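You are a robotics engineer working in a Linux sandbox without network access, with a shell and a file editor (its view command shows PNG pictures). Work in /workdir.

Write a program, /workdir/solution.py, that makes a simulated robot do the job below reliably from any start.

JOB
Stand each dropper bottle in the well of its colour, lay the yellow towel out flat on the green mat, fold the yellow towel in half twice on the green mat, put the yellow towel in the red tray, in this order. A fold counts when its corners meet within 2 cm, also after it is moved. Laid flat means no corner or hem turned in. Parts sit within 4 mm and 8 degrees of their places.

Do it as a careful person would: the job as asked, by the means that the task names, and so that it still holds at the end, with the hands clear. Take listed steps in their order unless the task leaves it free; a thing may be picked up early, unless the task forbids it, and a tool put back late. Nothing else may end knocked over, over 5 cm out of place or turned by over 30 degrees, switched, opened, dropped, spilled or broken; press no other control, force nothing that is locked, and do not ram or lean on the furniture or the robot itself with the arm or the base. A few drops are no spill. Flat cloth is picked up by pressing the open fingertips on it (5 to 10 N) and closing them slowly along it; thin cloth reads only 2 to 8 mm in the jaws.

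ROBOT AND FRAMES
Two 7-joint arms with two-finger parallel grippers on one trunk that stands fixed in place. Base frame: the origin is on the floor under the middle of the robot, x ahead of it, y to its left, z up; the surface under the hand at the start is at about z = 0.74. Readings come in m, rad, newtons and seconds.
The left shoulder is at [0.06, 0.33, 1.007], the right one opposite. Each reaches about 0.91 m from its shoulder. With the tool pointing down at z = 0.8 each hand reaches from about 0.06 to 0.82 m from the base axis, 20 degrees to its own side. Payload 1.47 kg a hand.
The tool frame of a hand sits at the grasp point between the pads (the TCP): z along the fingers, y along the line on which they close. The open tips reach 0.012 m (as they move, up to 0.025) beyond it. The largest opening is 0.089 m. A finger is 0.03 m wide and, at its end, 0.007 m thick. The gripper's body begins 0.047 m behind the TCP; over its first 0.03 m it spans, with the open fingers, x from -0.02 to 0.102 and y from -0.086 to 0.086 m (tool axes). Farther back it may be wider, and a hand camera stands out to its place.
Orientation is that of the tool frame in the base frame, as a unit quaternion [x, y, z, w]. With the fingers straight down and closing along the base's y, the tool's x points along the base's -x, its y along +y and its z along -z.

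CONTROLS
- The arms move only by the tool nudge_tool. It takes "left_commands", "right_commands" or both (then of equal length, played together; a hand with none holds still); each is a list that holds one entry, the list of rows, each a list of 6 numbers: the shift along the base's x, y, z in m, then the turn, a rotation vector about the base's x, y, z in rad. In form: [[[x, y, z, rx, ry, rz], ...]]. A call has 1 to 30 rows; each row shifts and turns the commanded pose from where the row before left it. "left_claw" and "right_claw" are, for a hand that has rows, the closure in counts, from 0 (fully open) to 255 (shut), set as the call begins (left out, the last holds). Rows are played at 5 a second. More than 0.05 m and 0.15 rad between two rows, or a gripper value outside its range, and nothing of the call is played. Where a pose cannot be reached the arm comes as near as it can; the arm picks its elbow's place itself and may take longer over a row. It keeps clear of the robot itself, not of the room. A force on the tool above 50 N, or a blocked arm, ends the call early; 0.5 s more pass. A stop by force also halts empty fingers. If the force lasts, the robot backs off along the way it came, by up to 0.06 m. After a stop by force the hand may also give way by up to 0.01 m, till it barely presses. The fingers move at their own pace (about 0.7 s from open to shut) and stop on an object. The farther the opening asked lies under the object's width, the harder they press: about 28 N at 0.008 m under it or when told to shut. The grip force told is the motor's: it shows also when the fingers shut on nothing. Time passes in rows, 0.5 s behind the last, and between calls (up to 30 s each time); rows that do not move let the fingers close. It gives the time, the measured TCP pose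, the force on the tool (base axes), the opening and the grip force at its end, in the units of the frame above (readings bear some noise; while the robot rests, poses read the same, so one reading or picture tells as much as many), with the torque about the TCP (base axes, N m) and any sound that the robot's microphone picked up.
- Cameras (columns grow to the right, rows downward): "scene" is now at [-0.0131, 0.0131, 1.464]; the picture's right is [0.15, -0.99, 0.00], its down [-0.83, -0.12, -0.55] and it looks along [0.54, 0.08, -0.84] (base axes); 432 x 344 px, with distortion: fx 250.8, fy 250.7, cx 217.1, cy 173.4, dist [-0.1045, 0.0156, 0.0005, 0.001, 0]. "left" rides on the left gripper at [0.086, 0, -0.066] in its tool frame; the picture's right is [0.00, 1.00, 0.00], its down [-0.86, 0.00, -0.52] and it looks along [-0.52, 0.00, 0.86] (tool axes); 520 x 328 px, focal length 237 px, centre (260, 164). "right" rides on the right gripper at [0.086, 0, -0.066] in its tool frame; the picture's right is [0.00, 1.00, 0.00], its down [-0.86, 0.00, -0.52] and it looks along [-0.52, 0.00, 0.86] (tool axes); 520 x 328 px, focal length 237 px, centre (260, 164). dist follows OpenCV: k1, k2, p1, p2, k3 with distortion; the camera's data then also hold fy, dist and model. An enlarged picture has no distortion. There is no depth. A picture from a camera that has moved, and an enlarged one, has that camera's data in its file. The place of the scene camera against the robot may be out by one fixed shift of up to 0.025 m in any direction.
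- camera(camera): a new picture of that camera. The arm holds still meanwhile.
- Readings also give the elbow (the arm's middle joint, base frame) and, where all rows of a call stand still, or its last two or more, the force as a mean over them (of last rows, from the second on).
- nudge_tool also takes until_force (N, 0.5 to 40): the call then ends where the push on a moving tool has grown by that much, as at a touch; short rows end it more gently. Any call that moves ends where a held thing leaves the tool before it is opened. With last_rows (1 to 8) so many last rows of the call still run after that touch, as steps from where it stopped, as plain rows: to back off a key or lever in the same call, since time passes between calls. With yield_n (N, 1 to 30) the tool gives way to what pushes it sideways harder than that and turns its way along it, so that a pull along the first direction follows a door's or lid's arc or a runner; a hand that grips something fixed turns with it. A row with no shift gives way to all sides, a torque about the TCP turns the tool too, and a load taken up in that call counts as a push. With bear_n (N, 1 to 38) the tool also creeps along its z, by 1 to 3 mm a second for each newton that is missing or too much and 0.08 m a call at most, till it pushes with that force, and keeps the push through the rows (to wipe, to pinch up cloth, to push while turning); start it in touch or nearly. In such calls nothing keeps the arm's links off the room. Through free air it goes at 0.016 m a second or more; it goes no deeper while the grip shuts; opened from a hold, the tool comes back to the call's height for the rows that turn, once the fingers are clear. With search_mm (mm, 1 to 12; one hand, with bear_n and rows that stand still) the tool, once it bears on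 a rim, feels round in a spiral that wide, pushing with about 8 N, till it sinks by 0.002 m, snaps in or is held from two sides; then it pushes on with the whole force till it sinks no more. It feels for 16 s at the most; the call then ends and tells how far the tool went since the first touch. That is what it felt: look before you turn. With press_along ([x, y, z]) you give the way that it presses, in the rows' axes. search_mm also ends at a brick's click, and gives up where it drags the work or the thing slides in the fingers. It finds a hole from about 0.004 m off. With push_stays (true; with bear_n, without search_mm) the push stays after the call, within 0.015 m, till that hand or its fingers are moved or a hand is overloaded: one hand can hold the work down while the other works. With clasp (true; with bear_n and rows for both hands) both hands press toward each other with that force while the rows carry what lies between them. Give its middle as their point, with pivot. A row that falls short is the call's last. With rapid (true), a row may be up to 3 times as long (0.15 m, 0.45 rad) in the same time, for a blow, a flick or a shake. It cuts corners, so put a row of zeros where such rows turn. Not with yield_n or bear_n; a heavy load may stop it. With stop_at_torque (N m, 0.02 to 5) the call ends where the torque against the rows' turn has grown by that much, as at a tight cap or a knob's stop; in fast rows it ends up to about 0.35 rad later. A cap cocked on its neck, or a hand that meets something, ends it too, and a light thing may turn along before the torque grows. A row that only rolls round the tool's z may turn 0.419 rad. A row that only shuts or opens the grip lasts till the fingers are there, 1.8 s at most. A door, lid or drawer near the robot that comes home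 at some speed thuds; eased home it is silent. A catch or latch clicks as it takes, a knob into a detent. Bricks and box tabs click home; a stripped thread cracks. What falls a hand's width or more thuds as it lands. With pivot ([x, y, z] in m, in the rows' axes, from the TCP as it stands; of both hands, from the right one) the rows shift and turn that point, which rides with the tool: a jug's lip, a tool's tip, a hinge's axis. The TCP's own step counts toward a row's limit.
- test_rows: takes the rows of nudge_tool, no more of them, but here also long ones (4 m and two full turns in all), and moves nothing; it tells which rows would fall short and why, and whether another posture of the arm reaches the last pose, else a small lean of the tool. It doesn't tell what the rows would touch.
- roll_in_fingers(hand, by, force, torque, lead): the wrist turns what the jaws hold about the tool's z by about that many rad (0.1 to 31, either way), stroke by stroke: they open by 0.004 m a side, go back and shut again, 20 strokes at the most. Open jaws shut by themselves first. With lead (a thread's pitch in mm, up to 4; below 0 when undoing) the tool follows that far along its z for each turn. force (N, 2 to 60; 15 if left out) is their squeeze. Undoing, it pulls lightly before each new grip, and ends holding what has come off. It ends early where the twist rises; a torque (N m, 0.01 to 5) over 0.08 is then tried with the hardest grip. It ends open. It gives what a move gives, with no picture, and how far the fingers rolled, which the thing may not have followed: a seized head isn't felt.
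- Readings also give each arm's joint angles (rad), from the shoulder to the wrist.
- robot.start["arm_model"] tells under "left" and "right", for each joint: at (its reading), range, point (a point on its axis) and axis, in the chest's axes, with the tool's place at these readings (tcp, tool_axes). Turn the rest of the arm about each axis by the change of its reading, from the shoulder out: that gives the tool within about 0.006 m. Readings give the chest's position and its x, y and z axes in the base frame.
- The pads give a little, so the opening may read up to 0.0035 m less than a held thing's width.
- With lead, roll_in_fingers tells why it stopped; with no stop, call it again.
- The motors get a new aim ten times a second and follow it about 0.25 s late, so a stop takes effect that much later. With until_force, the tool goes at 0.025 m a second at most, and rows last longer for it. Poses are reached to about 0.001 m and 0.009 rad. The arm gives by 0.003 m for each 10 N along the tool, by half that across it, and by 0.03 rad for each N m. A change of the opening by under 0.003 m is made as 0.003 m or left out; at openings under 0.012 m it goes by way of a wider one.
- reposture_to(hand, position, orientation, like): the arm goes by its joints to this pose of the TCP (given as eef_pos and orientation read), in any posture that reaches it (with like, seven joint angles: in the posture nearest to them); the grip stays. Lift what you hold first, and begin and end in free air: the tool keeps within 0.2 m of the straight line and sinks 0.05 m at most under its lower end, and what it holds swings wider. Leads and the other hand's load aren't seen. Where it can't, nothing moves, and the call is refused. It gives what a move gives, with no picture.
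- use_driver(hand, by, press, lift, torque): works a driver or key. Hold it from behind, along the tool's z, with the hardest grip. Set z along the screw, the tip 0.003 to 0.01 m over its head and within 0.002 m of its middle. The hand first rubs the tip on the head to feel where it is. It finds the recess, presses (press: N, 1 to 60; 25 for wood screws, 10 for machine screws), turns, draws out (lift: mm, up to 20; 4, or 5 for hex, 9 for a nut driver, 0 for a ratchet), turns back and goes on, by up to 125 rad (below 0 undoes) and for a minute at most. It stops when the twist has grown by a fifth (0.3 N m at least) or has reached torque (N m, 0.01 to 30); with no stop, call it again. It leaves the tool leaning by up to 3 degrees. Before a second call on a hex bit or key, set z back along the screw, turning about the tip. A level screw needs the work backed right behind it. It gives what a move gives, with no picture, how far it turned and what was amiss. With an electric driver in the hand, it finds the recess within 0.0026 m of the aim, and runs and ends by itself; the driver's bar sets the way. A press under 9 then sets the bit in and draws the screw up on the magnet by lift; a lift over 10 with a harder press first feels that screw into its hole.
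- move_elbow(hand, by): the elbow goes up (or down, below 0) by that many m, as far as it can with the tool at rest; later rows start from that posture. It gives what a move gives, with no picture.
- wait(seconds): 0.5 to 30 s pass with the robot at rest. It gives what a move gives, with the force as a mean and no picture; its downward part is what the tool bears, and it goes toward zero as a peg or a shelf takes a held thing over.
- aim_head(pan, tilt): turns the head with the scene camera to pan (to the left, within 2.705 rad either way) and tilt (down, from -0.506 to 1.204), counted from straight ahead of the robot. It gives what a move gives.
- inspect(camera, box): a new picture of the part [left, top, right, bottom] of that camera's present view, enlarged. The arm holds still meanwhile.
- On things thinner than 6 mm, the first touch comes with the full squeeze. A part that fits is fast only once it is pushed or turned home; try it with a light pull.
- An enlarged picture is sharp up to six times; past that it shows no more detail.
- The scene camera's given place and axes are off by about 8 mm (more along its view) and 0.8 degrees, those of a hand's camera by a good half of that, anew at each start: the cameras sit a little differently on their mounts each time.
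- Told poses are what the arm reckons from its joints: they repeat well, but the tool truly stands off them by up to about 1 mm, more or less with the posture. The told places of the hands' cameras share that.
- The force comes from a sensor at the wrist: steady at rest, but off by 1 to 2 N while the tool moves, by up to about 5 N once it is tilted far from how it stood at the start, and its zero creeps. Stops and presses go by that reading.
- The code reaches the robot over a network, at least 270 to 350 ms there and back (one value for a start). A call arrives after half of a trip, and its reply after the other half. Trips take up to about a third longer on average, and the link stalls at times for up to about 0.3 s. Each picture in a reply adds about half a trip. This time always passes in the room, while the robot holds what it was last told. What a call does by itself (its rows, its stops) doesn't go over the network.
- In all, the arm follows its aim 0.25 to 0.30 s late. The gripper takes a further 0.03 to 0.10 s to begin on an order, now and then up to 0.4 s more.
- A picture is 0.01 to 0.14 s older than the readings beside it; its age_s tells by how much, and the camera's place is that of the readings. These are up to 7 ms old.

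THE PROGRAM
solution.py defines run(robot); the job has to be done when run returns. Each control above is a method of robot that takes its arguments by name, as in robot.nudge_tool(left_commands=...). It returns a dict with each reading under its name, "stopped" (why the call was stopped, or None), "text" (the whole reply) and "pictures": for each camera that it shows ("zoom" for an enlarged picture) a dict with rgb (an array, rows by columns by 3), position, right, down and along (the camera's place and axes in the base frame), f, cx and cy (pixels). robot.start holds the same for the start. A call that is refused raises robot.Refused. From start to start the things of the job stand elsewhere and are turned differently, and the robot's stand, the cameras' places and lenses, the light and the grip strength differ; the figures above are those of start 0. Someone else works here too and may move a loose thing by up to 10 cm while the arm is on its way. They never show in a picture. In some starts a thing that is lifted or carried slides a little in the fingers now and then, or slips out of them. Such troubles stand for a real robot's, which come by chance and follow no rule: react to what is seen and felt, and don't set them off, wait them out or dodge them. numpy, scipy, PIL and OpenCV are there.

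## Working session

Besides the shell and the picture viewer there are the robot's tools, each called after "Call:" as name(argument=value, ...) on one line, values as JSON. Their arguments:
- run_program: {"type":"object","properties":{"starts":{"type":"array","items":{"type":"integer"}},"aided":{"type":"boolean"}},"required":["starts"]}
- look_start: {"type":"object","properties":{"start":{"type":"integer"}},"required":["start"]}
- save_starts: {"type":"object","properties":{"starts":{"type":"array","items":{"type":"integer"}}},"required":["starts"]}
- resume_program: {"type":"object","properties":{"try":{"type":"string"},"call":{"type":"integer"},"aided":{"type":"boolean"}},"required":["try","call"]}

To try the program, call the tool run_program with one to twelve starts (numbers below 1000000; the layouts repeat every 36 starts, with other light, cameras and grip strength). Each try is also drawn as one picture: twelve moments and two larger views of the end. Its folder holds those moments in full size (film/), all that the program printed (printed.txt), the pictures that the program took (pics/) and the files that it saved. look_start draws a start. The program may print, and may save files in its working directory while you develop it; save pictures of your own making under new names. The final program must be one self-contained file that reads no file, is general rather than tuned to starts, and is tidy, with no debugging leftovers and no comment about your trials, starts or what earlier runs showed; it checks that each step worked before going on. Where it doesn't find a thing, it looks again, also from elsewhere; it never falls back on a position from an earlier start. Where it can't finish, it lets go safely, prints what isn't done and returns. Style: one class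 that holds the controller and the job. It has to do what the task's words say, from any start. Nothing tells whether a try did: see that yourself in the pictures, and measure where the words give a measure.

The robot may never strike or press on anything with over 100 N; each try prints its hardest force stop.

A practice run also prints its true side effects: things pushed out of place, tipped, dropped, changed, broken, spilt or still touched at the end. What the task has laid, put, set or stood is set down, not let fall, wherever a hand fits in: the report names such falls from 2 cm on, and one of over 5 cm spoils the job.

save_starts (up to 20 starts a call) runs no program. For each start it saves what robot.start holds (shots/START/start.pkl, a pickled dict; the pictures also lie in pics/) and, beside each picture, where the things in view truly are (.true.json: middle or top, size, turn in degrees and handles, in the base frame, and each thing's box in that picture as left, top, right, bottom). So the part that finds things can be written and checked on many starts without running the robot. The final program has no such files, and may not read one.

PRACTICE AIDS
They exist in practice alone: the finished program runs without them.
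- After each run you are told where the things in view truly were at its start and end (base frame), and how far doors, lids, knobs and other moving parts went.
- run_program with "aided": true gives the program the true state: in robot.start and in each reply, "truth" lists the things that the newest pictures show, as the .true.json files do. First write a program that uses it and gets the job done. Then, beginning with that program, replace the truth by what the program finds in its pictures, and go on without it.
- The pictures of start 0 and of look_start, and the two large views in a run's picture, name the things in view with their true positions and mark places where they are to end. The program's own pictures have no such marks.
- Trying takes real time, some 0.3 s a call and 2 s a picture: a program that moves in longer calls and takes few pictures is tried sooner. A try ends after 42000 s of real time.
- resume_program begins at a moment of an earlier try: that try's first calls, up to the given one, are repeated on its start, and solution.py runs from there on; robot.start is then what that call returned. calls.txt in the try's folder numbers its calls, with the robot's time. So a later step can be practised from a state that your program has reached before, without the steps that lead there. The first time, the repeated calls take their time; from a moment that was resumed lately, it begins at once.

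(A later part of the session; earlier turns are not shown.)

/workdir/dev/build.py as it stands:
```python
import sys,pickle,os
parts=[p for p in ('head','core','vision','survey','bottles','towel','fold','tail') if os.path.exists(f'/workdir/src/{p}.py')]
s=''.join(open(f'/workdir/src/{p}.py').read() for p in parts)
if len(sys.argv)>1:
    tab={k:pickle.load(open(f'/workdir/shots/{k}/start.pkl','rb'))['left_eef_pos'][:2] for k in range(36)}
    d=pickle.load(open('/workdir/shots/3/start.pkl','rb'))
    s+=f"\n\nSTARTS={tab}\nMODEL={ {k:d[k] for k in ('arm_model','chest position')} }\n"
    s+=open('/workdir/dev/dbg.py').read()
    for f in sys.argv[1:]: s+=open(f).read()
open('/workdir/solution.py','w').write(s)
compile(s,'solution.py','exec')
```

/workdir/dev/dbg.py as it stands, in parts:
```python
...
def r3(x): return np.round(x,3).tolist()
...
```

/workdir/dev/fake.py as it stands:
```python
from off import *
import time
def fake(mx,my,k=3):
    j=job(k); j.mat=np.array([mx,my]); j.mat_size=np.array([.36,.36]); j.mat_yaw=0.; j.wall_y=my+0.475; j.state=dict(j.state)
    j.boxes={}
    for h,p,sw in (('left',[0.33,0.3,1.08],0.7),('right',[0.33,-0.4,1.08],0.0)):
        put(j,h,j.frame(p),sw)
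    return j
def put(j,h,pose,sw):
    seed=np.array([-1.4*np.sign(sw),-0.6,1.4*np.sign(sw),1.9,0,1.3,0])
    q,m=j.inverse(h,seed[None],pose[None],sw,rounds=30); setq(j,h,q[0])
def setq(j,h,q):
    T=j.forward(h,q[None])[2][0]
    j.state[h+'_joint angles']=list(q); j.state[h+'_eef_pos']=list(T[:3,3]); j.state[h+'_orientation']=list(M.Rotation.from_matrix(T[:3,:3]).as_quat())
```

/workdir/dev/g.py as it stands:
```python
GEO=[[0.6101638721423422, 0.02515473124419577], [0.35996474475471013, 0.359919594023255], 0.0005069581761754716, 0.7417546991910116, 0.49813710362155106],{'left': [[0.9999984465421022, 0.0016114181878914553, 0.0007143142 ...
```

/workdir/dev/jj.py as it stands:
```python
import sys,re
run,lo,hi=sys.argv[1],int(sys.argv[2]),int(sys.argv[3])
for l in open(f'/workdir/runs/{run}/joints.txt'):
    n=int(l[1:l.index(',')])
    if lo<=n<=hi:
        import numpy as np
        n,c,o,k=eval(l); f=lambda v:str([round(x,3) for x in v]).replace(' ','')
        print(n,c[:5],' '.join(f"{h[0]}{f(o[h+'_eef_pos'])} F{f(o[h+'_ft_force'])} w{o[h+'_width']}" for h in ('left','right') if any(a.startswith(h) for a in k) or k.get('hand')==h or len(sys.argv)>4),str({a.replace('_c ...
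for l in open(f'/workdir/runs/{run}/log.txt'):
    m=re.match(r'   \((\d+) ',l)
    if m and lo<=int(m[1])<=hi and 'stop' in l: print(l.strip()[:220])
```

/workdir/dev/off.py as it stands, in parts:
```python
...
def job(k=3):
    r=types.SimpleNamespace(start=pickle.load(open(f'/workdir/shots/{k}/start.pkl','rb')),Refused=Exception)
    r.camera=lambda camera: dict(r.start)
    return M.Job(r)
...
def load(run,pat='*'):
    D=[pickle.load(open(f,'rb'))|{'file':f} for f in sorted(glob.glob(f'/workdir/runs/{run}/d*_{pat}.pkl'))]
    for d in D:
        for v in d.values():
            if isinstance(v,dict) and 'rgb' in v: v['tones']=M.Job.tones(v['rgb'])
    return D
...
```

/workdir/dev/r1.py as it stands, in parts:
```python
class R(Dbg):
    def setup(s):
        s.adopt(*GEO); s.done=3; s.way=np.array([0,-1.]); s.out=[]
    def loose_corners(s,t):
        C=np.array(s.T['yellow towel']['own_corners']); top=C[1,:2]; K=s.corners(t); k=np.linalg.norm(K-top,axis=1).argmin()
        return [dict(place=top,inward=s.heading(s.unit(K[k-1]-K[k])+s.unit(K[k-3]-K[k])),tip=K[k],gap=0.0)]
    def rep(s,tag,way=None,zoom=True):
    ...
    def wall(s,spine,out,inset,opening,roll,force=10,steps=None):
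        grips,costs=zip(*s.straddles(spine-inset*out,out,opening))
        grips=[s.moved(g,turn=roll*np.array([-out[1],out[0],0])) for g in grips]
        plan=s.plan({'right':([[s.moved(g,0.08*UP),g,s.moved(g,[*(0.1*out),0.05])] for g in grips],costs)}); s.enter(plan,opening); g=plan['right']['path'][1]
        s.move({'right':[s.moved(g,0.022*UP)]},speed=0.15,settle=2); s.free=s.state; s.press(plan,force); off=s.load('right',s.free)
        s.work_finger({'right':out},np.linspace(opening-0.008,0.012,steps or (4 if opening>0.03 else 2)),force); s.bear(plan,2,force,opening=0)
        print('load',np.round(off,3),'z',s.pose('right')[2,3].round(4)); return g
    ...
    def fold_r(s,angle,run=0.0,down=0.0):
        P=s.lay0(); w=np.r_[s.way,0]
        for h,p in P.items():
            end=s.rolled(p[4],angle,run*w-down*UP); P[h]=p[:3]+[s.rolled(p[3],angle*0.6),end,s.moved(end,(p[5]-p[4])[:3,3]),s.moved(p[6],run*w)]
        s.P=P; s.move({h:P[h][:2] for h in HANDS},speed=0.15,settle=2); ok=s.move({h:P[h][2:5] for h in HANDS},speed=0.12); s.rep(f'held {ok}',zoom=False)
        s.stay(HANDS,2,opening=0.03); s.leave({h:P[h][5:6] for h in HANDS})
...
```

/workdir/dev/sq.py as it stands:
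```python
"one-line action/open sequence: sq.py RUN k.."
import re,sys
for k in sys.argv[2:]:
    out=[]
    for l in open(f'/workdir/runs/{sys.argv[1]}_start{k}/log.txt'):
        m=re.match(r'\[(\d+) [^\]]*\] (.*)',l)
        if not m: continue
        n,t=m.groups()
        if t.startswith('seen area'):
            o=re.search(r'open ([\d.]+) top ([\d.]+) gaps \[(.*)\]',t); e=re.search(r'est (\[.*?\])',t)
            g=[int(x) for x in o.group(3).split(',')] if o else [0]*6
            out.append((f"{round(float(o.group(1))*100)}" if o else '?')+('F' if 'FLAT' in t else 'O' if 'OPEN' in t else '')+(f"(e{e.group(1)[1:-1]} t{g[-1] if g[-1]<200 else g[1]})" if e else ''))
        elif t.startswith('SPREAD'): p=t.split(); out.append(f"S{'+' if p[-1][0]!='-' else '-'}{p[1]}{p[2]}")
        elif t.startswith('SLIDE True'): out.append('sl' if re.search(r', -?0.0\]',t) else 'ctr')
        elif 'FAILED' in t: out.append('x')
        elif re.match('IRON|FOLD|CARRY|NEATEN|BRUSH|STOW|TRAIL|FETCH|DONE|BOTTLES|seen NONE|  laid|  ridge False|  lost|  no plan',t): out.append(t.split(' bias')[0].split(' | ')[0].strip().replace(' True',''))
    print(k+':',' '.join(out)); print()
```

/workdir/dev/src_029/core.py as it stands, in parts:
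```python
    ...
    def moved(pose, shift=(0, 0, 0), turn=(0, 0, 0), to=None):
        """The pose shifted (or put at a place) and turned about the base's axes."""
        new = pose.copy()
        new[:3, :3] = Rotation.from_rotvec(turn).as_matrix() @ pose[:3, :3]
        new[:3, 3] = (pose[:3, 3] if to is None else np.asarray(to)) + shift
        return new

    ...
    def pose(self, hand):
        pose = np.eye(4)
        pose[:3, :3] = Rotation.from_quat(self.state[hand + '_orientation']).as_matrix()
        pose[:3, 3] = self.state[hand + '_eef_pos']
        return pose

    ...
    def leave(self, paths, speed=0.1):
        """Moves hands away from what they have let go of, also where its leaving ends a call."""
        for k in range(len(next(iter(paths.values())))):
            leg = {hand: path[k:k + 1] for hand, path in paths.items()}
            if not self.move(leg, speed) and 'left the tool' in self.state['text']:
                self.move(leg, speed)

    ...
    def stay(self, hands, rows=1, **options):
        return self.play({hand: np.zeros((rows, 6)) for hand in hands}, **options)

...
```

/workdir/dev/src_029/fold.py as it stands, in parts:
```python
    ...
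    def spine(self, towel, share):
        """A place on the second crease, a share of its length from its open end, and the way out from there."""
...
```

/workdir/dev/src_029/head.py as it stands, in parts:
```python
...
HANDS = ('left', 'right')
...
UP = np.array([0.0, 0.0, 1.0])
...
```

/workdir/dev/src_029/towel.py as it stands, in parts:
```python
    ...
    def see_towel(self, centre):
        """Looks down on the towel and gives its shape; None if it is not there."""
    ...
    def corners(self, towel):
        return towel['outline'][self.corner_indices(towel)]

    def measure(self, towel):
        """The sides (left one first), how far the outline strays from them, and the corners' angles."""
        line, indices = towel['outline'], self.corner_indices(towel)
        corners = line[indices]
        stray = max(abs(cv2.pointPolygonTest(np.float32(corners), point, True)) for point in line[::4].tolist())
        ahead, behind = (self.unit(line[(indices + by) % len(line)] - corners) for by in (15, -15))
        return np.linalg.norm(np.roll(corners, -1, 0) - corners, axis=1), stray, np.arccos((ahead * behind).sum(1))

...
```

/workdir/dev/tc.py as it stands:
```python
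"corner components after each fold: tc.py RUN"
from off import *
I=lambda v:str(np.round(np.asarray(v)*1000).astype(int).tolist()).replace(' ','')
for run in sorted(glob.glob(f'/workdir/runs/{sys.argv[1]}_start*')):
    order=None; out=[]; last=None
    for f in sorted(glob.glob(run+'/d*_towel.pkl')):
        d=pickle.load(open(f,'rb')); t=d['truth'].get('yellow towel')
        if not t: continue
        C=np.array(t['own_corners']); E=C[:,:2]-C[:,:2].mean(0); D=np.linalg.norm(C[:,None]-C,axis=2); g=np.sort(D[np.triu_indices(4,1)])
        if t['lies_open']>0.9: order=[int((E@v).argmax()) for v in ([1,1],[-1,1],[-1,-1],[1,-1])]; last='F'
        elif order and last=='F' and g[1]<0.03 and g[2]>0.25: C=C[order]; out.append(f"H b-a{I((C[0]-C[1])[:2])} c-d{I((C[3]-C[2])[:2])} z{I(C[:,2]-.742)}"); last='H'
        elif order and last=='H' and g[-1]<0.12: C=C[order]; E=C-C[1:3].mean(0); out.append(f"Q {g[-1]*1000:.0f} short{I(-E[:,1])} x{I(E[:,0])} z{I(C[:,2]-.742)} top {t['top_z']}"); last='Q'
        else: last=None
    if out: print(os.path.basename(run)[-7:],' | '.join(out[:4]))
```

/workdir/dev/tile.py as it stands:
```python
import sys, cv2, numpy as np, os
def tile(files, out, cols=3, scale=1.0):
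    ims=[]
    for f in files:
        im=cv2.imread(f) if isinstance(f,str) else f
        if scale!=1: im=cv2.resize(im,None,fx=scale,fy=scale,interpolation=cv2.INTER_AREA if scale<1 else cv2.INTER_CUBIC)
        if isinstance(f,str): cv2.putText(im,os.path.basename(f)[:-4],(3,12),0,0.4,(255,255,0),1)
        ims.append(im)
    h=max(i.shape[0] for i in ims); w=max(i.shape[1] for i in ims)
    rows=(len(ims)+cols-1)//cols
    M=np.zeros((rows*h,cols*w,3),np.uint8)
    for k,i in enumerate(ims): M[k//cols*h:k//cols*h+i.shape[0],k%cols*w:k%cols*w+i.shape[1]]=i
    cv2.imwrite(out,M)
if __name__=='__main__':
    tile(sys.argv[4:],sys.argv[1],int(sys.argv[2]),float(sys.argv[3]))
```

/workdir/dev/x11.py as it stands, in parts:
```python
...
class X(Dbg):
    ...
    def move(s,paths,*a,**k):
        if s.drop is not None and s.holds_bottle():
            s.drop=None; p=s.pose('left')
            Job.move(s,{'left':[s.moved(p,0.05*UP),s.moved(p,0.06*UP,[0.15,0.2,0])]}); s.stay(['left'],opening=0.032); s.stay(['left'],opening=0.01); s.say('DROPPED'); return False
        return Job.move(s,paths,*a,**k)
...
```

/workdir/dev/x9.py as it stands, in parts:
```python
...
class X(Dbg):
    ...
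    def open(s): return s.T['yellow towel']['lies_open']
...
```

Call:
resume_program(try="028_start1", call=179, aided=true)

```text
start 1: the program ran to its end; ended at 417 s after 10 calls; force stops 0; side effects: painting towel is still touched; picture: runs/034_start1/film.png
truly, at the start (base frame, m): red dropper bottle middle [0.519, 0.328, 0.778], turned -107.0 degrees; orange dropper bottle middle [0.546, 0.418, 0.778], turned -169.0 degrees; yellow dropper bottle middle [0.623, 0.335, 0.778], turned -80.0 degrees; green dropper bottle middle [0.442, 0.255, 0.778], turned 98.0 degrees; teal dropper bottle middle [0.433, 0.43, 0.778], turned 172.0 degrees; blue dropper bottle middle [0.733, 0.437, 0.778], turned -58.0 degrees; purple dropper bottle middle [0.613, 0.261, 0.778], turned -118.0 degrees; pink dropper bottle middle [0.402, 0.333, 0.778], turned -119.0 degrees; brown dropper bottle middle [0.547, 0.265, 0.778], turned -115.0 degrees; black dropper bottle middle [0.455, 0.337, 0.778], turned -101.0 degrees; white dropper bottle middle [0.496, 0.246, 0.778], turned 82.0 degrees; yellow towel middle [0.51, -0.241, 0.759], its own corners [[0.429, -0.307, 0.741], [0.498, -0.282, 0.741], [0.526, -0.274, 0.786], [0.436, -0.213, 0.749]], 21% lying open; green mat top [0.61, 0.025, 0.742], turned -90.0 degrees; red tray top [0.794, -0.308, 0.744], turned -61.0 degrees
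truly, at the end (base frame, m): orange dropper bottle middle [0.546, 0.418, 0.778], turned -169.0 degrees; yellow dropper bottle middle [0.623, 0.335, 0.778], turned -80.0 degrees; green dropper bottle middle [0.442, 0.255, 0.778], turned 98.0 degrees; teal dropper bottle middle [0.433, 0.43, 0.778], turned 172.0 degrees; blue dropper bottle middle [0.733, 0.437, 0.778], turned -58.0 degrees; purple dropper bottle middle [0.613, 0.261, 0.778], turned -118.0 degrees; pink dropper bottle middle [0.402, 0.333, 0.778], turned -119.0 degrees; black dropper bottle middle [0.455, 0.337, 0.778], turned -101.0 degrees; white dropper bottle middle [0.496, 0.246, 0.778], turned 82.0 degrees; yellow towel middle [0.551, -0.002, 0.747], its own corners [[0.624, 0.07, 0.748], [0.627, 0.063, 0.748], [0.621, 0.061, 0.743], [0.618, 0.071, 0.746]], 26% lying open; green mat top [0.61, 0.025, 0.742], turned -90.0 degrees; red tray middle [0.794, -0.308, 0.754], turned -61.0 degrees; bottle stand middle [0.73, 0.3, 0.767], turned -90.0 degrees
held True t172 gap 12 short[8,1,0,10] across[6,3,-3,0] z[6,6,4,1] top 0.793 at[621,70] w0.0028
laid t219 gap 12 short[8,1,0,10] across[6,3,-3,0] z[6,6,4,1] top 0.774 at[621,70] w0.0299
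```

```bash
cd /workdir
cat > dev/e.py <<'E'
class X(R):
    def go(s):
        s.setup(); s.fold_r(-0.4); s.leave({h:s.P[h][6:] for h in HANDS}); t=s.see_towel(np.array([.55,0.0])); spine,out=s.spine(t,0.35); print(r3(spine),r3(out),s.n)
        g=s.wall(spine,out,-0.002,0.028,0.12); s.rep('pinch',zoom=False)
        s.move({'right':[s.moved(g,[*(0.01*out),0.025]),s.moved(g,[*(0.035*out),0.014])]},speed=0.08); s.rep('down',zoom=False)
        s.stay(['right'],2,opening=0.035); s.leave({'right':[s.moved(s.pose('right'),0.05*UP)]}); s.rep('end')
E
python3 dev/build.py dev/g.py dev/r1.py dev/e.py
```

```text
(no output)
```

Call:
resume_program(try="028_start1", call=179, aided=true)

```text
start 1: the program ran to its end; ended at 455 s after 29 calls; force stops 0; side effects: none; picture: runs/035_start1/film.png
truly, at the start (base frame, m): red dropper bottle middle [0.519, 0.328, 0.778], turned -107.0 degrees; orange dropper bottle middle [0.546, 0.418, 0.778], turned -169.0 degrees; yellow dropper bottle middle [0.623, 0.335, 0.778], turned -80.0 degrees; green dropper bottle middle [0.442, 0.255, 0.778], turned 98.0 degrees; teal dropper bottle middle [0.433, 0.43, 0.778], turned 172.0 degrees; blue dropper bottle middle [0.733, 0.437, 0.778], turned -58.0 degrees; purple dropper bottle middle [0.613, 0.261, 0.778], turned -118.0 degrees; pink dropper bottle middle [0.402, 0.333, 0.778], turned -119.0 degrees; brown dropper bottle middle [0.547, 0.265, 0.778], turned -115.0 degrees; black dropper bottle middle [0.455, 0.337, 0.778], turned -101.0 degrees; white dropper bottle middle [0.496, 0.246, 0.778], turned 82.0 degrees; yellow towel middle [0.51, -0.241, 0.759], its own corners [[0.429, -0.307, 0.741], [0.498, -0.282, 0.741], [0.526, -0.274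, 0.786], [0.436, -0.213, 0.749]], 21% lying open; green mat top [0.61, 0.025, 0.742], turned -90.0 degrees; red tray top [0.794, -0.308, 0.744], turned -61.0 degrees
truly, at the end (base frame, m): red dropper bottle middle [0.519, 0.328, 0.778], turned -107.0 degrees; orange dropper bottle middle [0.546, 0.418, 0.778], turned -169.0 degrees; yellow dropper bottle middle [0.623, 0.335, 0.778], turned -80.0 degrees; green dropper bottle middle [0.442, 0.255, 0.778], turned 98.0 degrees; teal dropper bottle middle [0.433, 0.43, 0.778], turned 172.0 degrees; blue dropper bottle middle [0.733, 0.437, 0.778], turned -58.0 degrees; purple dropper bottle middle [0.613, 0.261, 0.778], turned -118.0 degrees; pink dropper bottle middle [0.402, 0.333, 0.778], turned -119.0 degrees; brown dropper bottle middle [0.547, 0.265, 0.778], turned -115.0 degrees; black dropper bottle middle [0.455, 0.337, 0.778], turned -101.0 degrees; white dropper bottle middle [0.496, 0.246, 0.778], turned 82.0 degrees; yellow towel middle [0.549, -0.065, 0.746], its own corners [[0.624, 0.005, 0.748], [0.625, 0.0, 0.748], [0.621, -0.005, 0.743], [0.618, 0.007, 0.745]], 27% lying open; green mat top [0.61, 0.025, 0.742], turned -90.0 degrees; red tray middle [0.794, -0.308, 0.754], turned -61.0 degrees
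held True t128 gap 17 short[7,1,-1,16] across[4,3,-3,1] z[5,5,2,1] top 0.793 at[622,58] w0.0028
[0.571, -0.092] [-0.02, -1.0] 14
load [ 8.1e+00 -6.0e-03] z 0.7697
pinch t652 gap 17 short[7,1,-1,16] across[5,3,-2,2] z[5,5,2,1] top 0.768 at[621,58] w0.0064
down t724 gap 13 short[6,0,-1,12] across[4,3,-3,0] z[6,6,3,1] top 0.765 at[621,6] w0.0039
end t780 gap 13 short[6,1,-1,11] across[4,3,-3,0] z[6,6,3,1] top 0.756 at[621,6] w0.0352
```

```bash
cd /workdir
python3 dev/sq.py 029 3 22 15 19 25 27 29 35 14 13 | cut -c1-900
```

```text
3: 19 S-c97a3 x 18 S+c98d1 25 S-c42a2 36 S+b1a3 78 sl 88 S-c2d1 87 sl 98 IRON 86 S+b1a2 90 sl 99F FOLD1 laid L0 50(e3, 8 t9) FOLD2 laid L1 32(e110 t110) S+b114d130 29 S-b2d2 42 S+c1d21 73 S-b2a27 x 55 S-b3a3 74 S+c1d17 66 S-b2a12 75

22: 22 S+c94d2 27 S-b2a1 32 S+c94d2 38 S-c97a2 56 S+d1a3 72 S-c1b24 x 64 S+d2b30 46 S-d2c2 57 S+b1c1 80 sl 91 S-a1d6 86 sl 96 ctr 95 IRON 84 S+b2c3 81 sl 86 S-a28d29 85 sl 93 S+b2c2 82 sl 89

15: 19 S+c72d11 x 24 S+c22a1 39 S-c23b1 62 S+a2b3 65 S+b2c7 77 sl 92 S-a0d1 84 sl 92 ctr 95 IRON 87 S+b2c1 78 sl 97 IRON False S-a1d1 89 sl 99O ctr 97 IRON 89 S+b2c2 76 S+a1b3 68 S+d16a9 88 sl 94 IRON False S-c1b5 75 S+a3b10 66

19: 22 S+c57d2 27 S+c63a2 39 S-c47b1 54 S+a0b3 79 sl 93 ctr 97 IRON False S-c2b1 90 sl 99 ctr 99 IRON 88 S+d1a2 65 S-c27b28 78 sl 90 S+d2a1 91 sl 99F FOLD1 laid L0 49(e2, 10 t7) FOLD2 laid L2 28(e25 t22) NEATEN 27(e25 t22) NEATEN 27(e26 t23) BRUSH [-21.2, 15.6] 27(e25 t23) S-c3b143 26 S+a94b23 26 S+a1c135 37

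25: 18 S+c79d36 19 S+c2d63 32 S-c4b2 83 sl 92 S+d1a1 88 sl 99F FOLD1 laid L0 50(e4, 11 t8) FOLD2 laid L1 31(e75 t99) S-a1b118 32 S+d2b1 42 S-c27b1 85 sl 99 IRON 85 S+d2a1 90 sl 91 S-c3b28 65 S+d1a30 88 sl 95 ctr 96 IRON 80 S-c2b2 73 S+d1a10 80

27: 20 S+c79d1 34 S-b1d2 32 S+a16d25 43 S-c1d28 64 S+c3b2 91 sl 97 IRON 88 S-d3a1 78 sl 89 S+c28b28 73 S-d3a2 86 sl 98 ctr 99 IRON 88 S+c2b2 72 S+b1a2 92 sl 98 ctr 98 IRON 87 S-c2d1 91 sl 98 IRON 88 S+b2a2 91

29: 19 S+c85d5 35 S+c1a1 41 S-c33b2 41 S+a1b2 37 S-a38c8 35 S+a6b1 74 S+a2b1 81 sl 96 IRON 84 S-d2c1 82 sl 97 IRON 85 S+a1b1 93 sl 97 IRON 87 S-d2c2 97 sl 100F FOLD1 laid L0 49(e2, 6 t10) FOLD2 laid L1 29(e53 t52) S+b142d128 x 24

35: 24 S-c99a4 28 S-c87a45 33 S+b2a19 72 S-c2b30 77 sl 96 ctr 98 IRON 83 S+d1a2 93 sl 98 IRON 92 sl 95 ctr 96 IRON 78 S-c3b14 86 sl 96 IRON 84 S+d1a1 70 S-c26b27 76 S+d1a1 85 sl 88 S-c28b28 83 sl 90 S+d2a2 90 sl 99 IRON 87 sl 94 IRON 84 S-c1b30 81

14: x x x BOTTLES 19 S+c70d11 38 S+c1a57 33 S-c1b0 41 S+d1a65 54 S-d1c1 89 sl 99 ctr 100F FOLD1 laid L0 51(e12, 3 t10) S-d2c2 53 S+a98b1 53 S-d1c1 84 sl 98 ctr 98 IRON 87 S+a1b2 79

13: x BOTTLES 23 S+a3c54 29 S-b1c41 57 S+a2d2 94 sl 98 IRON 88 sl 95 IRON 80 sl 91 S-b1c1 85 sl 97 ctr 99 IRON 88 sl 95 ctr 97 IRON 82 sl 92 S+d3c3 95 sl 98F FOLD1 laid L0 50(e4, 8 t6) FOLD2 laid L1 26(e14 t18) CARRY Vs real no plan CARRY Ap real 28(e49 t49) 28(e50 t49)
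```

```bash
cd /workdir/dev; cat > tf.py <<'E'
"near-flat views: measures against truth"
from off import *
j=job(); rows=[]
for run in sorted(glob.glob('/workdir/runs/02[89]_start*')+glob.glob('/workdir/runs/0[4-9]?_start*')):
    for f in sorted(glob.glob(run+'/d*_towel.pkl')):
        d=pickle.load(open(f,'rb')); t=d['towel']; T=d['truth'].get('yellow towel')
        if t['area']<0.0835 or not T: continue
        sd,st,an=j.measure(t); C=np.array(T['own_corners']); K=j.corners(t); off=np.linalg.norm(C[:,None,:2]-K,axis=2).min(1).max()
        rows.append((t['area']/0.09,sd.min()*1000,st*1000,an.max(),T['lies_open'],(T['top_z']-.742)*1000,(C[:,2].max()-.742)*1000,off*1000,os.path.basename(run)[1:].replace('_start','/'),d['n']))
for r in sorted(rows,key=lambda r:-r[0]): print('%.3f s%.0f y%.0f a%.2f|%.2f t%.0f z%.0f o%.0f %s@%d'%r)
E
python3 tf.py | paste - - - | column -t -s$'\t' | head -40
```

```text
bash: column: command not found
```

```bash
cd /workdir/dev; python3 tf.py > tf.txt; wc -l tf.txt; sed 's/^0//; s/|0/|/' tf.txt | paste - - - | tr '\t' '#' | head -30
```

```text
79 tf.txt
.990 s289 y9 a2.55|1.00 t12 z11 o6 28/3@362#.989 s292 y5 a1.93|1.00 t8 z5 o1 28/1@129#.984 s281 y13 a2.48|1.00 t10 z1 o5 28/4@339
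.982 s291 y5 a1.98|1.00 t7 z7 o5 28/17@367#.981 s289 y5 a1.90|.99 t8 z1 o1 29/19@390#.981 s287 y4 a2.06|.99 t14 z14 o7 28/0@308
.980 s290 y3 a1.83|1.00 t13 z13 o3 28/24@400#.980 s291 y7 a1.94|.99 t8 z5 o2 28/1@141#.979 s291 y3 a1.88|1.00 t12 z12 o3 29/29@467
.979 s287 y8 a2.42|.99 t10 z1 o7 28/4@326#.978 s289 y7 a1.95|.99 t7 z6 o2 29/15@362#.977 s288 y5 a1.98|.99 t7 z1 o2 28/4@428
.977 s280 y17 a2.33|.98 t9 z4 o15 29/27@477#.977 s280 y16 a2.40|.99 t7 z5 o15 29/19@250#.976 s289 y6 a1.94|.99 t9 z5 o2 29/25@188
.976 s289 y3 a1.82|.99 t9 z2 o3 28/18@217#.975 s291 y5 a1.94|1.00 t8 z5 o3 29/14@682#.975 s289 y4 a2.01|.99 t10 z8 o3 28/22@306
.975 s286 y6 a1.90|.99 t9 z4 o2 29/25@339#.975 s287 y10 a2.04|.98 t9 z1 o2 28/4@222#.974 s265 y28 a2.50|.99 t8 z7 o28 29/35@577
.974 s289 y3 a1.75|.99 t9 z1 o2 29/3@270#.974 s278 y15 a2.51|.99 t7 z5 o14 29/19@236#.973 s286 y6 a1.96|.99 t7 z1 o2 29/13@721
.973 s280 y15 a2.15|.99 t11 z3 o11 28/4@280#.973 s287 y7 a2.10|.98 t8 z1 o4 28/4@234#.973 s286 y8 a2.07|.98 t9 z1 o4 28/4@210
.971 s285 y5 a1.99|.99 t10 z10 o3 29/27@366#.971 s287 y5 a1.86|1.00 t14 z14 o2 28/24@387#.971 s271 y25 a2.36|.98 t13 z12 o25 29/35@183
.970 s288 y6 a1.81|.98 t7 z1 o2 29/13@593#.970 s276 y15 a2.28|.98 t11 z3 o15 29/27@545#.970 s289 y4 a1.87|.99 t9 z2 o3 28/18@204
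.969 s284 y10 a2.01|.98 t9 z1 o3 28/4@197#.969 s287 y5 a1.93|.98 t10 z3 o4 28/17@354#.967 s285 y4 a1.97|.99 t8 z5 o3 29/14@670
.967 s285 y11 a1.87|.98 t16 z2 o1 29/3@208#.966 s279 y8 a2.08|.98 t16 z8 o3 28/17@294#.966 s271 y22 a2.30|.98 t12 z8 o23 29/35@245
.966 s289 y5 a2.10|.97 t11 z11 o5 29/29@400#.966 s289 y4 a1.83|.98 t8 z6 o2 29/13@843#.963 s274 y21 a2.48|.96 t11 z8 o18 29/35@293
.962 s275 y9 a1.83|.98 t14 z7 o2 29/14@805#.961 s286 y9 a2.05|.98 t10 z1 o3 28/4@184#.961 s274 y9 a1.89|.98 t14 z8 o3 29/14@817
.961 s280 y16 a2.39|.98 t9 z1 o15 29/27@464#.960 s285 y9 a2.18|.97 t11 z11 o5 29/27@209#.960 s284 y8 a1.99|.97 t11 z3 o4 28/17@308
.959 s279 y13 a2.01|.98 t17 z9 o3 29/27@352#.959 s284 y6 a2.41|.98 t14 z11 o7 28/3@312#.958 s279 y16 a2.33|.97 t8 z5 o17 29/19@187
.957 s285 y6 a2.17|.97 t19 z19 o6 28/22@260#.957 s277 y11 a2.49|.98 t17 z13 o15 28/0@220#.955 s279 y6 a1.96|.97 t9 z6 o1 29/15@376
.953 s288 y4 a1.83|.97 t8 z1 o2 29/13@765#.953 s280 y7 a2.04|.97 t14 z13 o3 29/29@332#.953 s277 y12 a2.02|.97 t11 z1 o2 28/4@169
.952 s274 y7 a1.86|.97 t18 z13 o3 28/24@252#.951 s283 y6 a1.94|.97 t13 z1 o3 29/13@708#.949 s274 y7 a1.87|.97 t12 z5 o2 29/15@319
.948 s273 y16 a2.84|.96 t18 z11 o23 29/35@169#.947 s285 y6 a1.99|.96 t11 z11 o2 29/29@263#.946 s262 y9 a1.90|.97 t21 z13 o3 28/24@296
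.946 s281 y19 a2.03|.97 t15 z12 o3 29/29@454#.943 s276 y7 a1.94|.96 t10 z1 o2 29/25@493#.942 s275 y21 a2.03|.96 t23 z7 o2 29/35@360
.941 s257 y10 a1.84|.97 t25 z8 o2 28/24@209#.940 s289 y4 a1.81|.95 t6 z1 o3 29/13@629#.940 s265 y22 a2.27|.95 t12 z7 o20 29/35@280
.940 s254 y12 a2.49|.96 t25 z2 o8 28/4@382#.940 s272 y8 a1.87|.95 t15 z11 o16 29/15@252#.937 s281 y11 a1.83|.95 t17 z4 o2 29/13@829
.937 s265 y7 a1.87|.95 t18 z12 o17 28/24@164#.935 s253 y10 a2.23|.94 t24 z11 o5 29/15@502#.935 s280 y15 a1.81|.94 t16 z6 o3 28/18@191
.933 s275 y15 a1.98|.96 t26 z5 o2 29/22@369#.932 s273 y15 a2.38|.96 t14 z12 o13 28/0@174#.929 s287 y4 a1.87|.95 t7 z1 o3 29/13@752
.928 s275 y20 a2.15|.95 t17 z1 o2 28/4@414##
```

```bash
cd /workdir; python3 dev/jj.py 029_start25 215 224 a | cut -c1-190; python3 dev/jj.py 029_start3 299 307 a | cut -c1-140; python3 dev/jj.py 029_start29 497 504 a | cut -c1-140; ls runs/028_start1/*.pkl | sed -n 8,24p | xargs -n1 basename | tr '\n' ' '
```

```text
215 nudge l[0.632,0.021,0.867] F[-0.2,-0.3,-0.2] w0.0428 r[0.513,0.025,0.771] F[-3.3,-1.2,9.3] w0.0437 {'bear_n':10,'right':(3,[0.0,0.0,0.0,-0.02,0.0,0.0])}
216 nudge l[0.632,0.021,0.867] F[-0.1,-0.3,-0.2] w0.0428 r[0.514,0.024,0.772] F[-1.4,-1.3,10.6] w0.0223 {'bear_n':10,'right':(2,[0.0,0.0,0.0,0.0,0.0,0.0]),'right_claw':193}
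217 nudge l[0.632,0.021,0.867] F[0.0,-0.3,-0.2] w0.0428 r[0.514,0.024,0.772] F[-0.4,-1.1,9.6] w0.0053 {'bear_n':10,'right':(2,[0.0,0.0,0.0,0.0,0.0,0.0]),'right_claw':255}
218 nudge l[0.632,0.021,0.867] F[-0.2,-0.2,-0.1] w0.0428 r[0.46,0.024,0.815] F[0.1,0.6,0.5] w0.0028 {'right':(5,[-0.052,0.0,0.05,0.016,0.009,0.003])}
219 nudge l[0.581,0.022,0.866] F[0.1,0.0,-0.1] w0.0699 r[0.46,0.024,0.815] F[-0.3,0.3,-0.5] w0.0028 {'left':(3,[-0.051,0.001,-0.001,0.002,0.002,-0.001]),'left_claw':54}
220 nudge l[0.581,0.022,0.798] F[-0.1,-0.4,0.1] w0.0699 r[0.46,0.024,0.815] F[-0.3,0.4,-0.4] w0.0028 {'left':(3,[0.0,-0.0,-0.067,0.002,0.004,-0.003])}
221 nudge l[0.581,0.022,0.799] F[-0.1,-0.3,0.0] w0.0108 r[0.46,0.024,0.815] F[-0.3,0.3,-0.5] w0.0028 {'left':(3,[0.0,0.0,0.0,0.0,0.0,0.0]),'left_claw':255}
222 nudge l[0.581,0.022,0.799] F[-0.2,-0.3,0.0] w0.0108 r[0.46,0.024,0.815] F[-0.4,0.4,-0.4] w0.0028 {'left':(1,[0.0,0.0,0.0,0.0,0.0,0.0])}
223 nudge l[0.606,0.203,0.911] F[-0.1,-0.4,0.3] w0.0108 r[0.488,0.204,0.933] F[-0.7,0.4,-0.5] w0.0028 {'left':(14,[0.025,0.182,0.111,-0.006,-0.006,0.023]),'right':(14,[0.027,0.181,0.118,0.00
224 nudge l[0.606,-0.074,0.773] F[-0.2,0.0,-0.1] w0.0108 r[0.485,-0.073,0.796] F[-0.5,0.3,-0.1] w0.0028 {'left':(14,[-0.001,-0.277,-0.137,0.004,0.002,0.003]),'right':(14,[-0.002,-0.277,-0.13
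299 nudge l[0.633,0.026,0.864] F[0.4,0.0,-0.3] w0.0424 r[0.509,0.028,0.772] F[0.0,-0.4,10.1] w0.0224 {'bear_n':10,'right':(2,[0.0,0.0,0.0,0.
300 nudge l[0.633,0.026,0.864] F[0.8,0.0,-0.2] w0.0424 r[0.51,0.028,0.772] F[-0.9,-0.3,11.5] w0.0036 {'bear_n':10,'right':(2,[0.0,0.0,0.0,0.
301 nudge l[0.633,0.026,0.863] F[0.5,0.1,-0.2] w0.0424 r[0.455,0.023,0.814] F[0.3,0.0,-0.2] w0.0036 {'right':(5,[-0.052,-0.002,0.048,0.011,0
302 nudge l[0.583,0.028,0.865] F[0.4,-0.1,-0.6] w0.0705 r[0.455,0.023,0.814] F[0.7,0.2,-0.1] w0.0036 {'left':(3,[-0.05,0.0,0.001,0.002,-0.00
303 nudge l[0.584,0.026,0.796] F[0.2,0.0,-0.4] w0.0705 r[0.455,0.023,0.814] F[0.5,0.2,0.0] w0.0036 {'left':(3,[-0.0,-0.001,-0.068,-0.004,0.0
304 nudge l[0.583,0.026,0.796] F[0.5,-0.1,-0.2] w0.0097 r[0.455,0.023,0.814] F[0.3,0.0,0.0] w0.0036 {'left':(3,[0.0,0.0,0.0,0.0,0.0,0.0]),'l
305 nudge l[0.583,0.026,0.796] F[0.2,-0.1,-0.5] w0.0097 r[0.455,0.023,0.814] F[0.3,0.3,-0.1] w0.0036 {'left':(1,[0.0,0.0,0.0,0.0,0.0,0.0])}
306 nudge l[0.608,0.206,0.909] F[0.9,-0.2,-0.4] w0.0097 r[0.482,0.206,0.932] F[0.2,0.0,-0.3] w0.0036 {'left':(14,[0.024,0.18,0.112,0.004,0.0
307 nudge l[0.608,-0.074,0.773] F[0.5,0.3,0.5] w0.0097 r[0.481,-0.072,0.796] F[0.0,0.6,0.0] w0.0036 {'left':(14,[0.0,-0.279,-0.136,-0.006,0.
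497 nudge l[0.632,0.025,0.865] F[-0.1,-1.2,0.6] w0.0425 r[0.51,0.026,0.772] F[-0.1,-0.4,9.9] w0.0044 {'bear_n':10,'right':(2,[0.0,0.0,0.0,0.
498 nudge l[0.632,0.025,0.865] F[0.0,-1.4,0.7] w0.0425 r[0.456,0.022,0.814] F[-0.1,-0.7,-0.4] w0.0029 {'right':(5,[-0.052,-0.002,0.049,-0.00
499 nudge l[0.582,0.022,0.866] F[0.1,-1.6,0.6] w0.0704 r[0.456,0.022,0.813] F[-0.2,-0.7,-0.4] w0.0029 {'left':(3,[-0.049,-0.001,0.0,-0.0,-0.
500 nudge l[0.582,0.024,0.797] F[0.0,-1.3,0.5] w0.0704 r[0.456,0.022,0.813] F[-0.1,-0.5,-0.2] w0.0029 {'left':(3,[0.0,0.002,-0.068,0.0,0.004
501 nudge l[0.583,0.024,0.798] F[-0.1,-1.6,0.7] w0.0044 r[0.456,0.022,0.813] F[0.0,-0.6,-0.4] w0.0029 {'left':(3,[0.0,0.0,0.0,0.0,0.0,0.0]),
502 nudge l[0.583,0.024,0.798] F[-0.2,-1.4,0.3] w0.0044 r[0.456,0.022,0.813] F[-0.1,-0.6,-0.4] w0.0029 {'left':(1,[0.0,0.0,0.0,0.0,0.0,0.0])
503 nudge l[0.609,0.206,0.909] F[0.0,-1.2,0.7] w0.0044 r[0.484,0.205,0.933] F[-0.1,-0.6,-0.4] w0.0029 {'left':(14,[0.026,0.181,0.112,-0.004,
504 nudge l[0.61,-0.073,0.778] F[-0.7,1.3,7.3] w0.0048 r[0.483,-0.073,0.796] F[0.2,-0.3,-0.4] w0.0029 {'left':(14,[-0.0,-0.279,-0.136,0.004,
d008_towel.pkl d009_grip.pkl d010_grip.pkl d011_towel.pkl d012_grip.pkl d013_grip.pkl d014_towel.pkl d015_side.pkl d016_side.pkl d017_towel.pkl d018_towel.pkl d019_towel.pkl d020_towel.pkl d021_towel.pkl d022_towel.pkl d023_towel.pkl d024_towel.pkl 
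```

```bash
cd /workdir; grep -h " lean " runs/028_start*/log.txt runs/029_start*/log.txt | cut -c1-60 | head -20; cat dev/t11.py
```

```text
[371 t=800 r=5466]   lean 0.00 way -57
[203 t=452 r=2876]   lean 0.54 way -61
[429 t=938 r=6075]   lean 0.54 way -90
[279 t=624 r=4389]   lean 0.74 way -82
[461 t=958 r=6091]   lean 0.30 way -57
[489 t=1011 r=6355]   lean 0.54 way -76
[906 t=1795 r=8372]   held 0.0048 0.0045 off 0.012 lean 0.75
"offline plan check of carry variants"
from fake import *
src=open('/workdir/solution.py').read(); m=types.ModuleType('x'); exec(compile(src,'x','exec'),m.__dict__)
class Stop(Exception): pass
for k in (1,4,18,24):
    D=load(f'028_start{k}','towel'); r=job(k).robot; j=m.X(r); j.i=0; j.log=lambda x:None; j.state=dict(j.state)
    j.keep=lambda *a,**k:None; j.find_tray=lambda:True
    for h,p,sw in (('left',[0.33,0.3,1.08],0.7),('right',[0.33,-0.4,1.08],0.0)): put(j,h,j.frame(p),sw)
    def enter(plan,o=None): print('   plan',{h:round(v['cost'],1) for h,v in plan.items()},end=''); return False
    j.enter=enter; j.give_up=lambda h:None; j.clutter=.03; last=None
    for d in D:
        j.mat,j.mat_size,j.mat_yaw,j.mat_z,j.wall_y=d['geo']; j.mount=d['mount']; t=d['towel']; t['picture']['tones']=j.tones(t['picture']['rgb']); t.setdefault('height',j.mat_z+0.002)
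        j.tray,j.tray_yaw=d['tray']; j.mind_tray(); C=np.array(d['truth']['yellow towel']['own_corners'])
        if last is not None and np.abs(C-last).max()<0.001: continue
        last=C
        if t['area']>0.084: j.note_pattern(t); continue
        if not j.swatches: continue
        if j.is_halved(t):
            for j.lay in (0,1,2): print(k,'fold2',j.lay,end=''); j.fold_again(t); print()
        if j.is_quartered(t):
            if not j.in_tray(t['middle']):
                for c in 'ABV':
                    for real in (0,1): print(k,c,real,end=''); j.carry(t,c+'p',real)
                print()
            print(k,'neaten',j.lies_in_tray(t),end=''); m.Job.neaten(j,t); print(' brush',end=''); j.brush(t); print()
```

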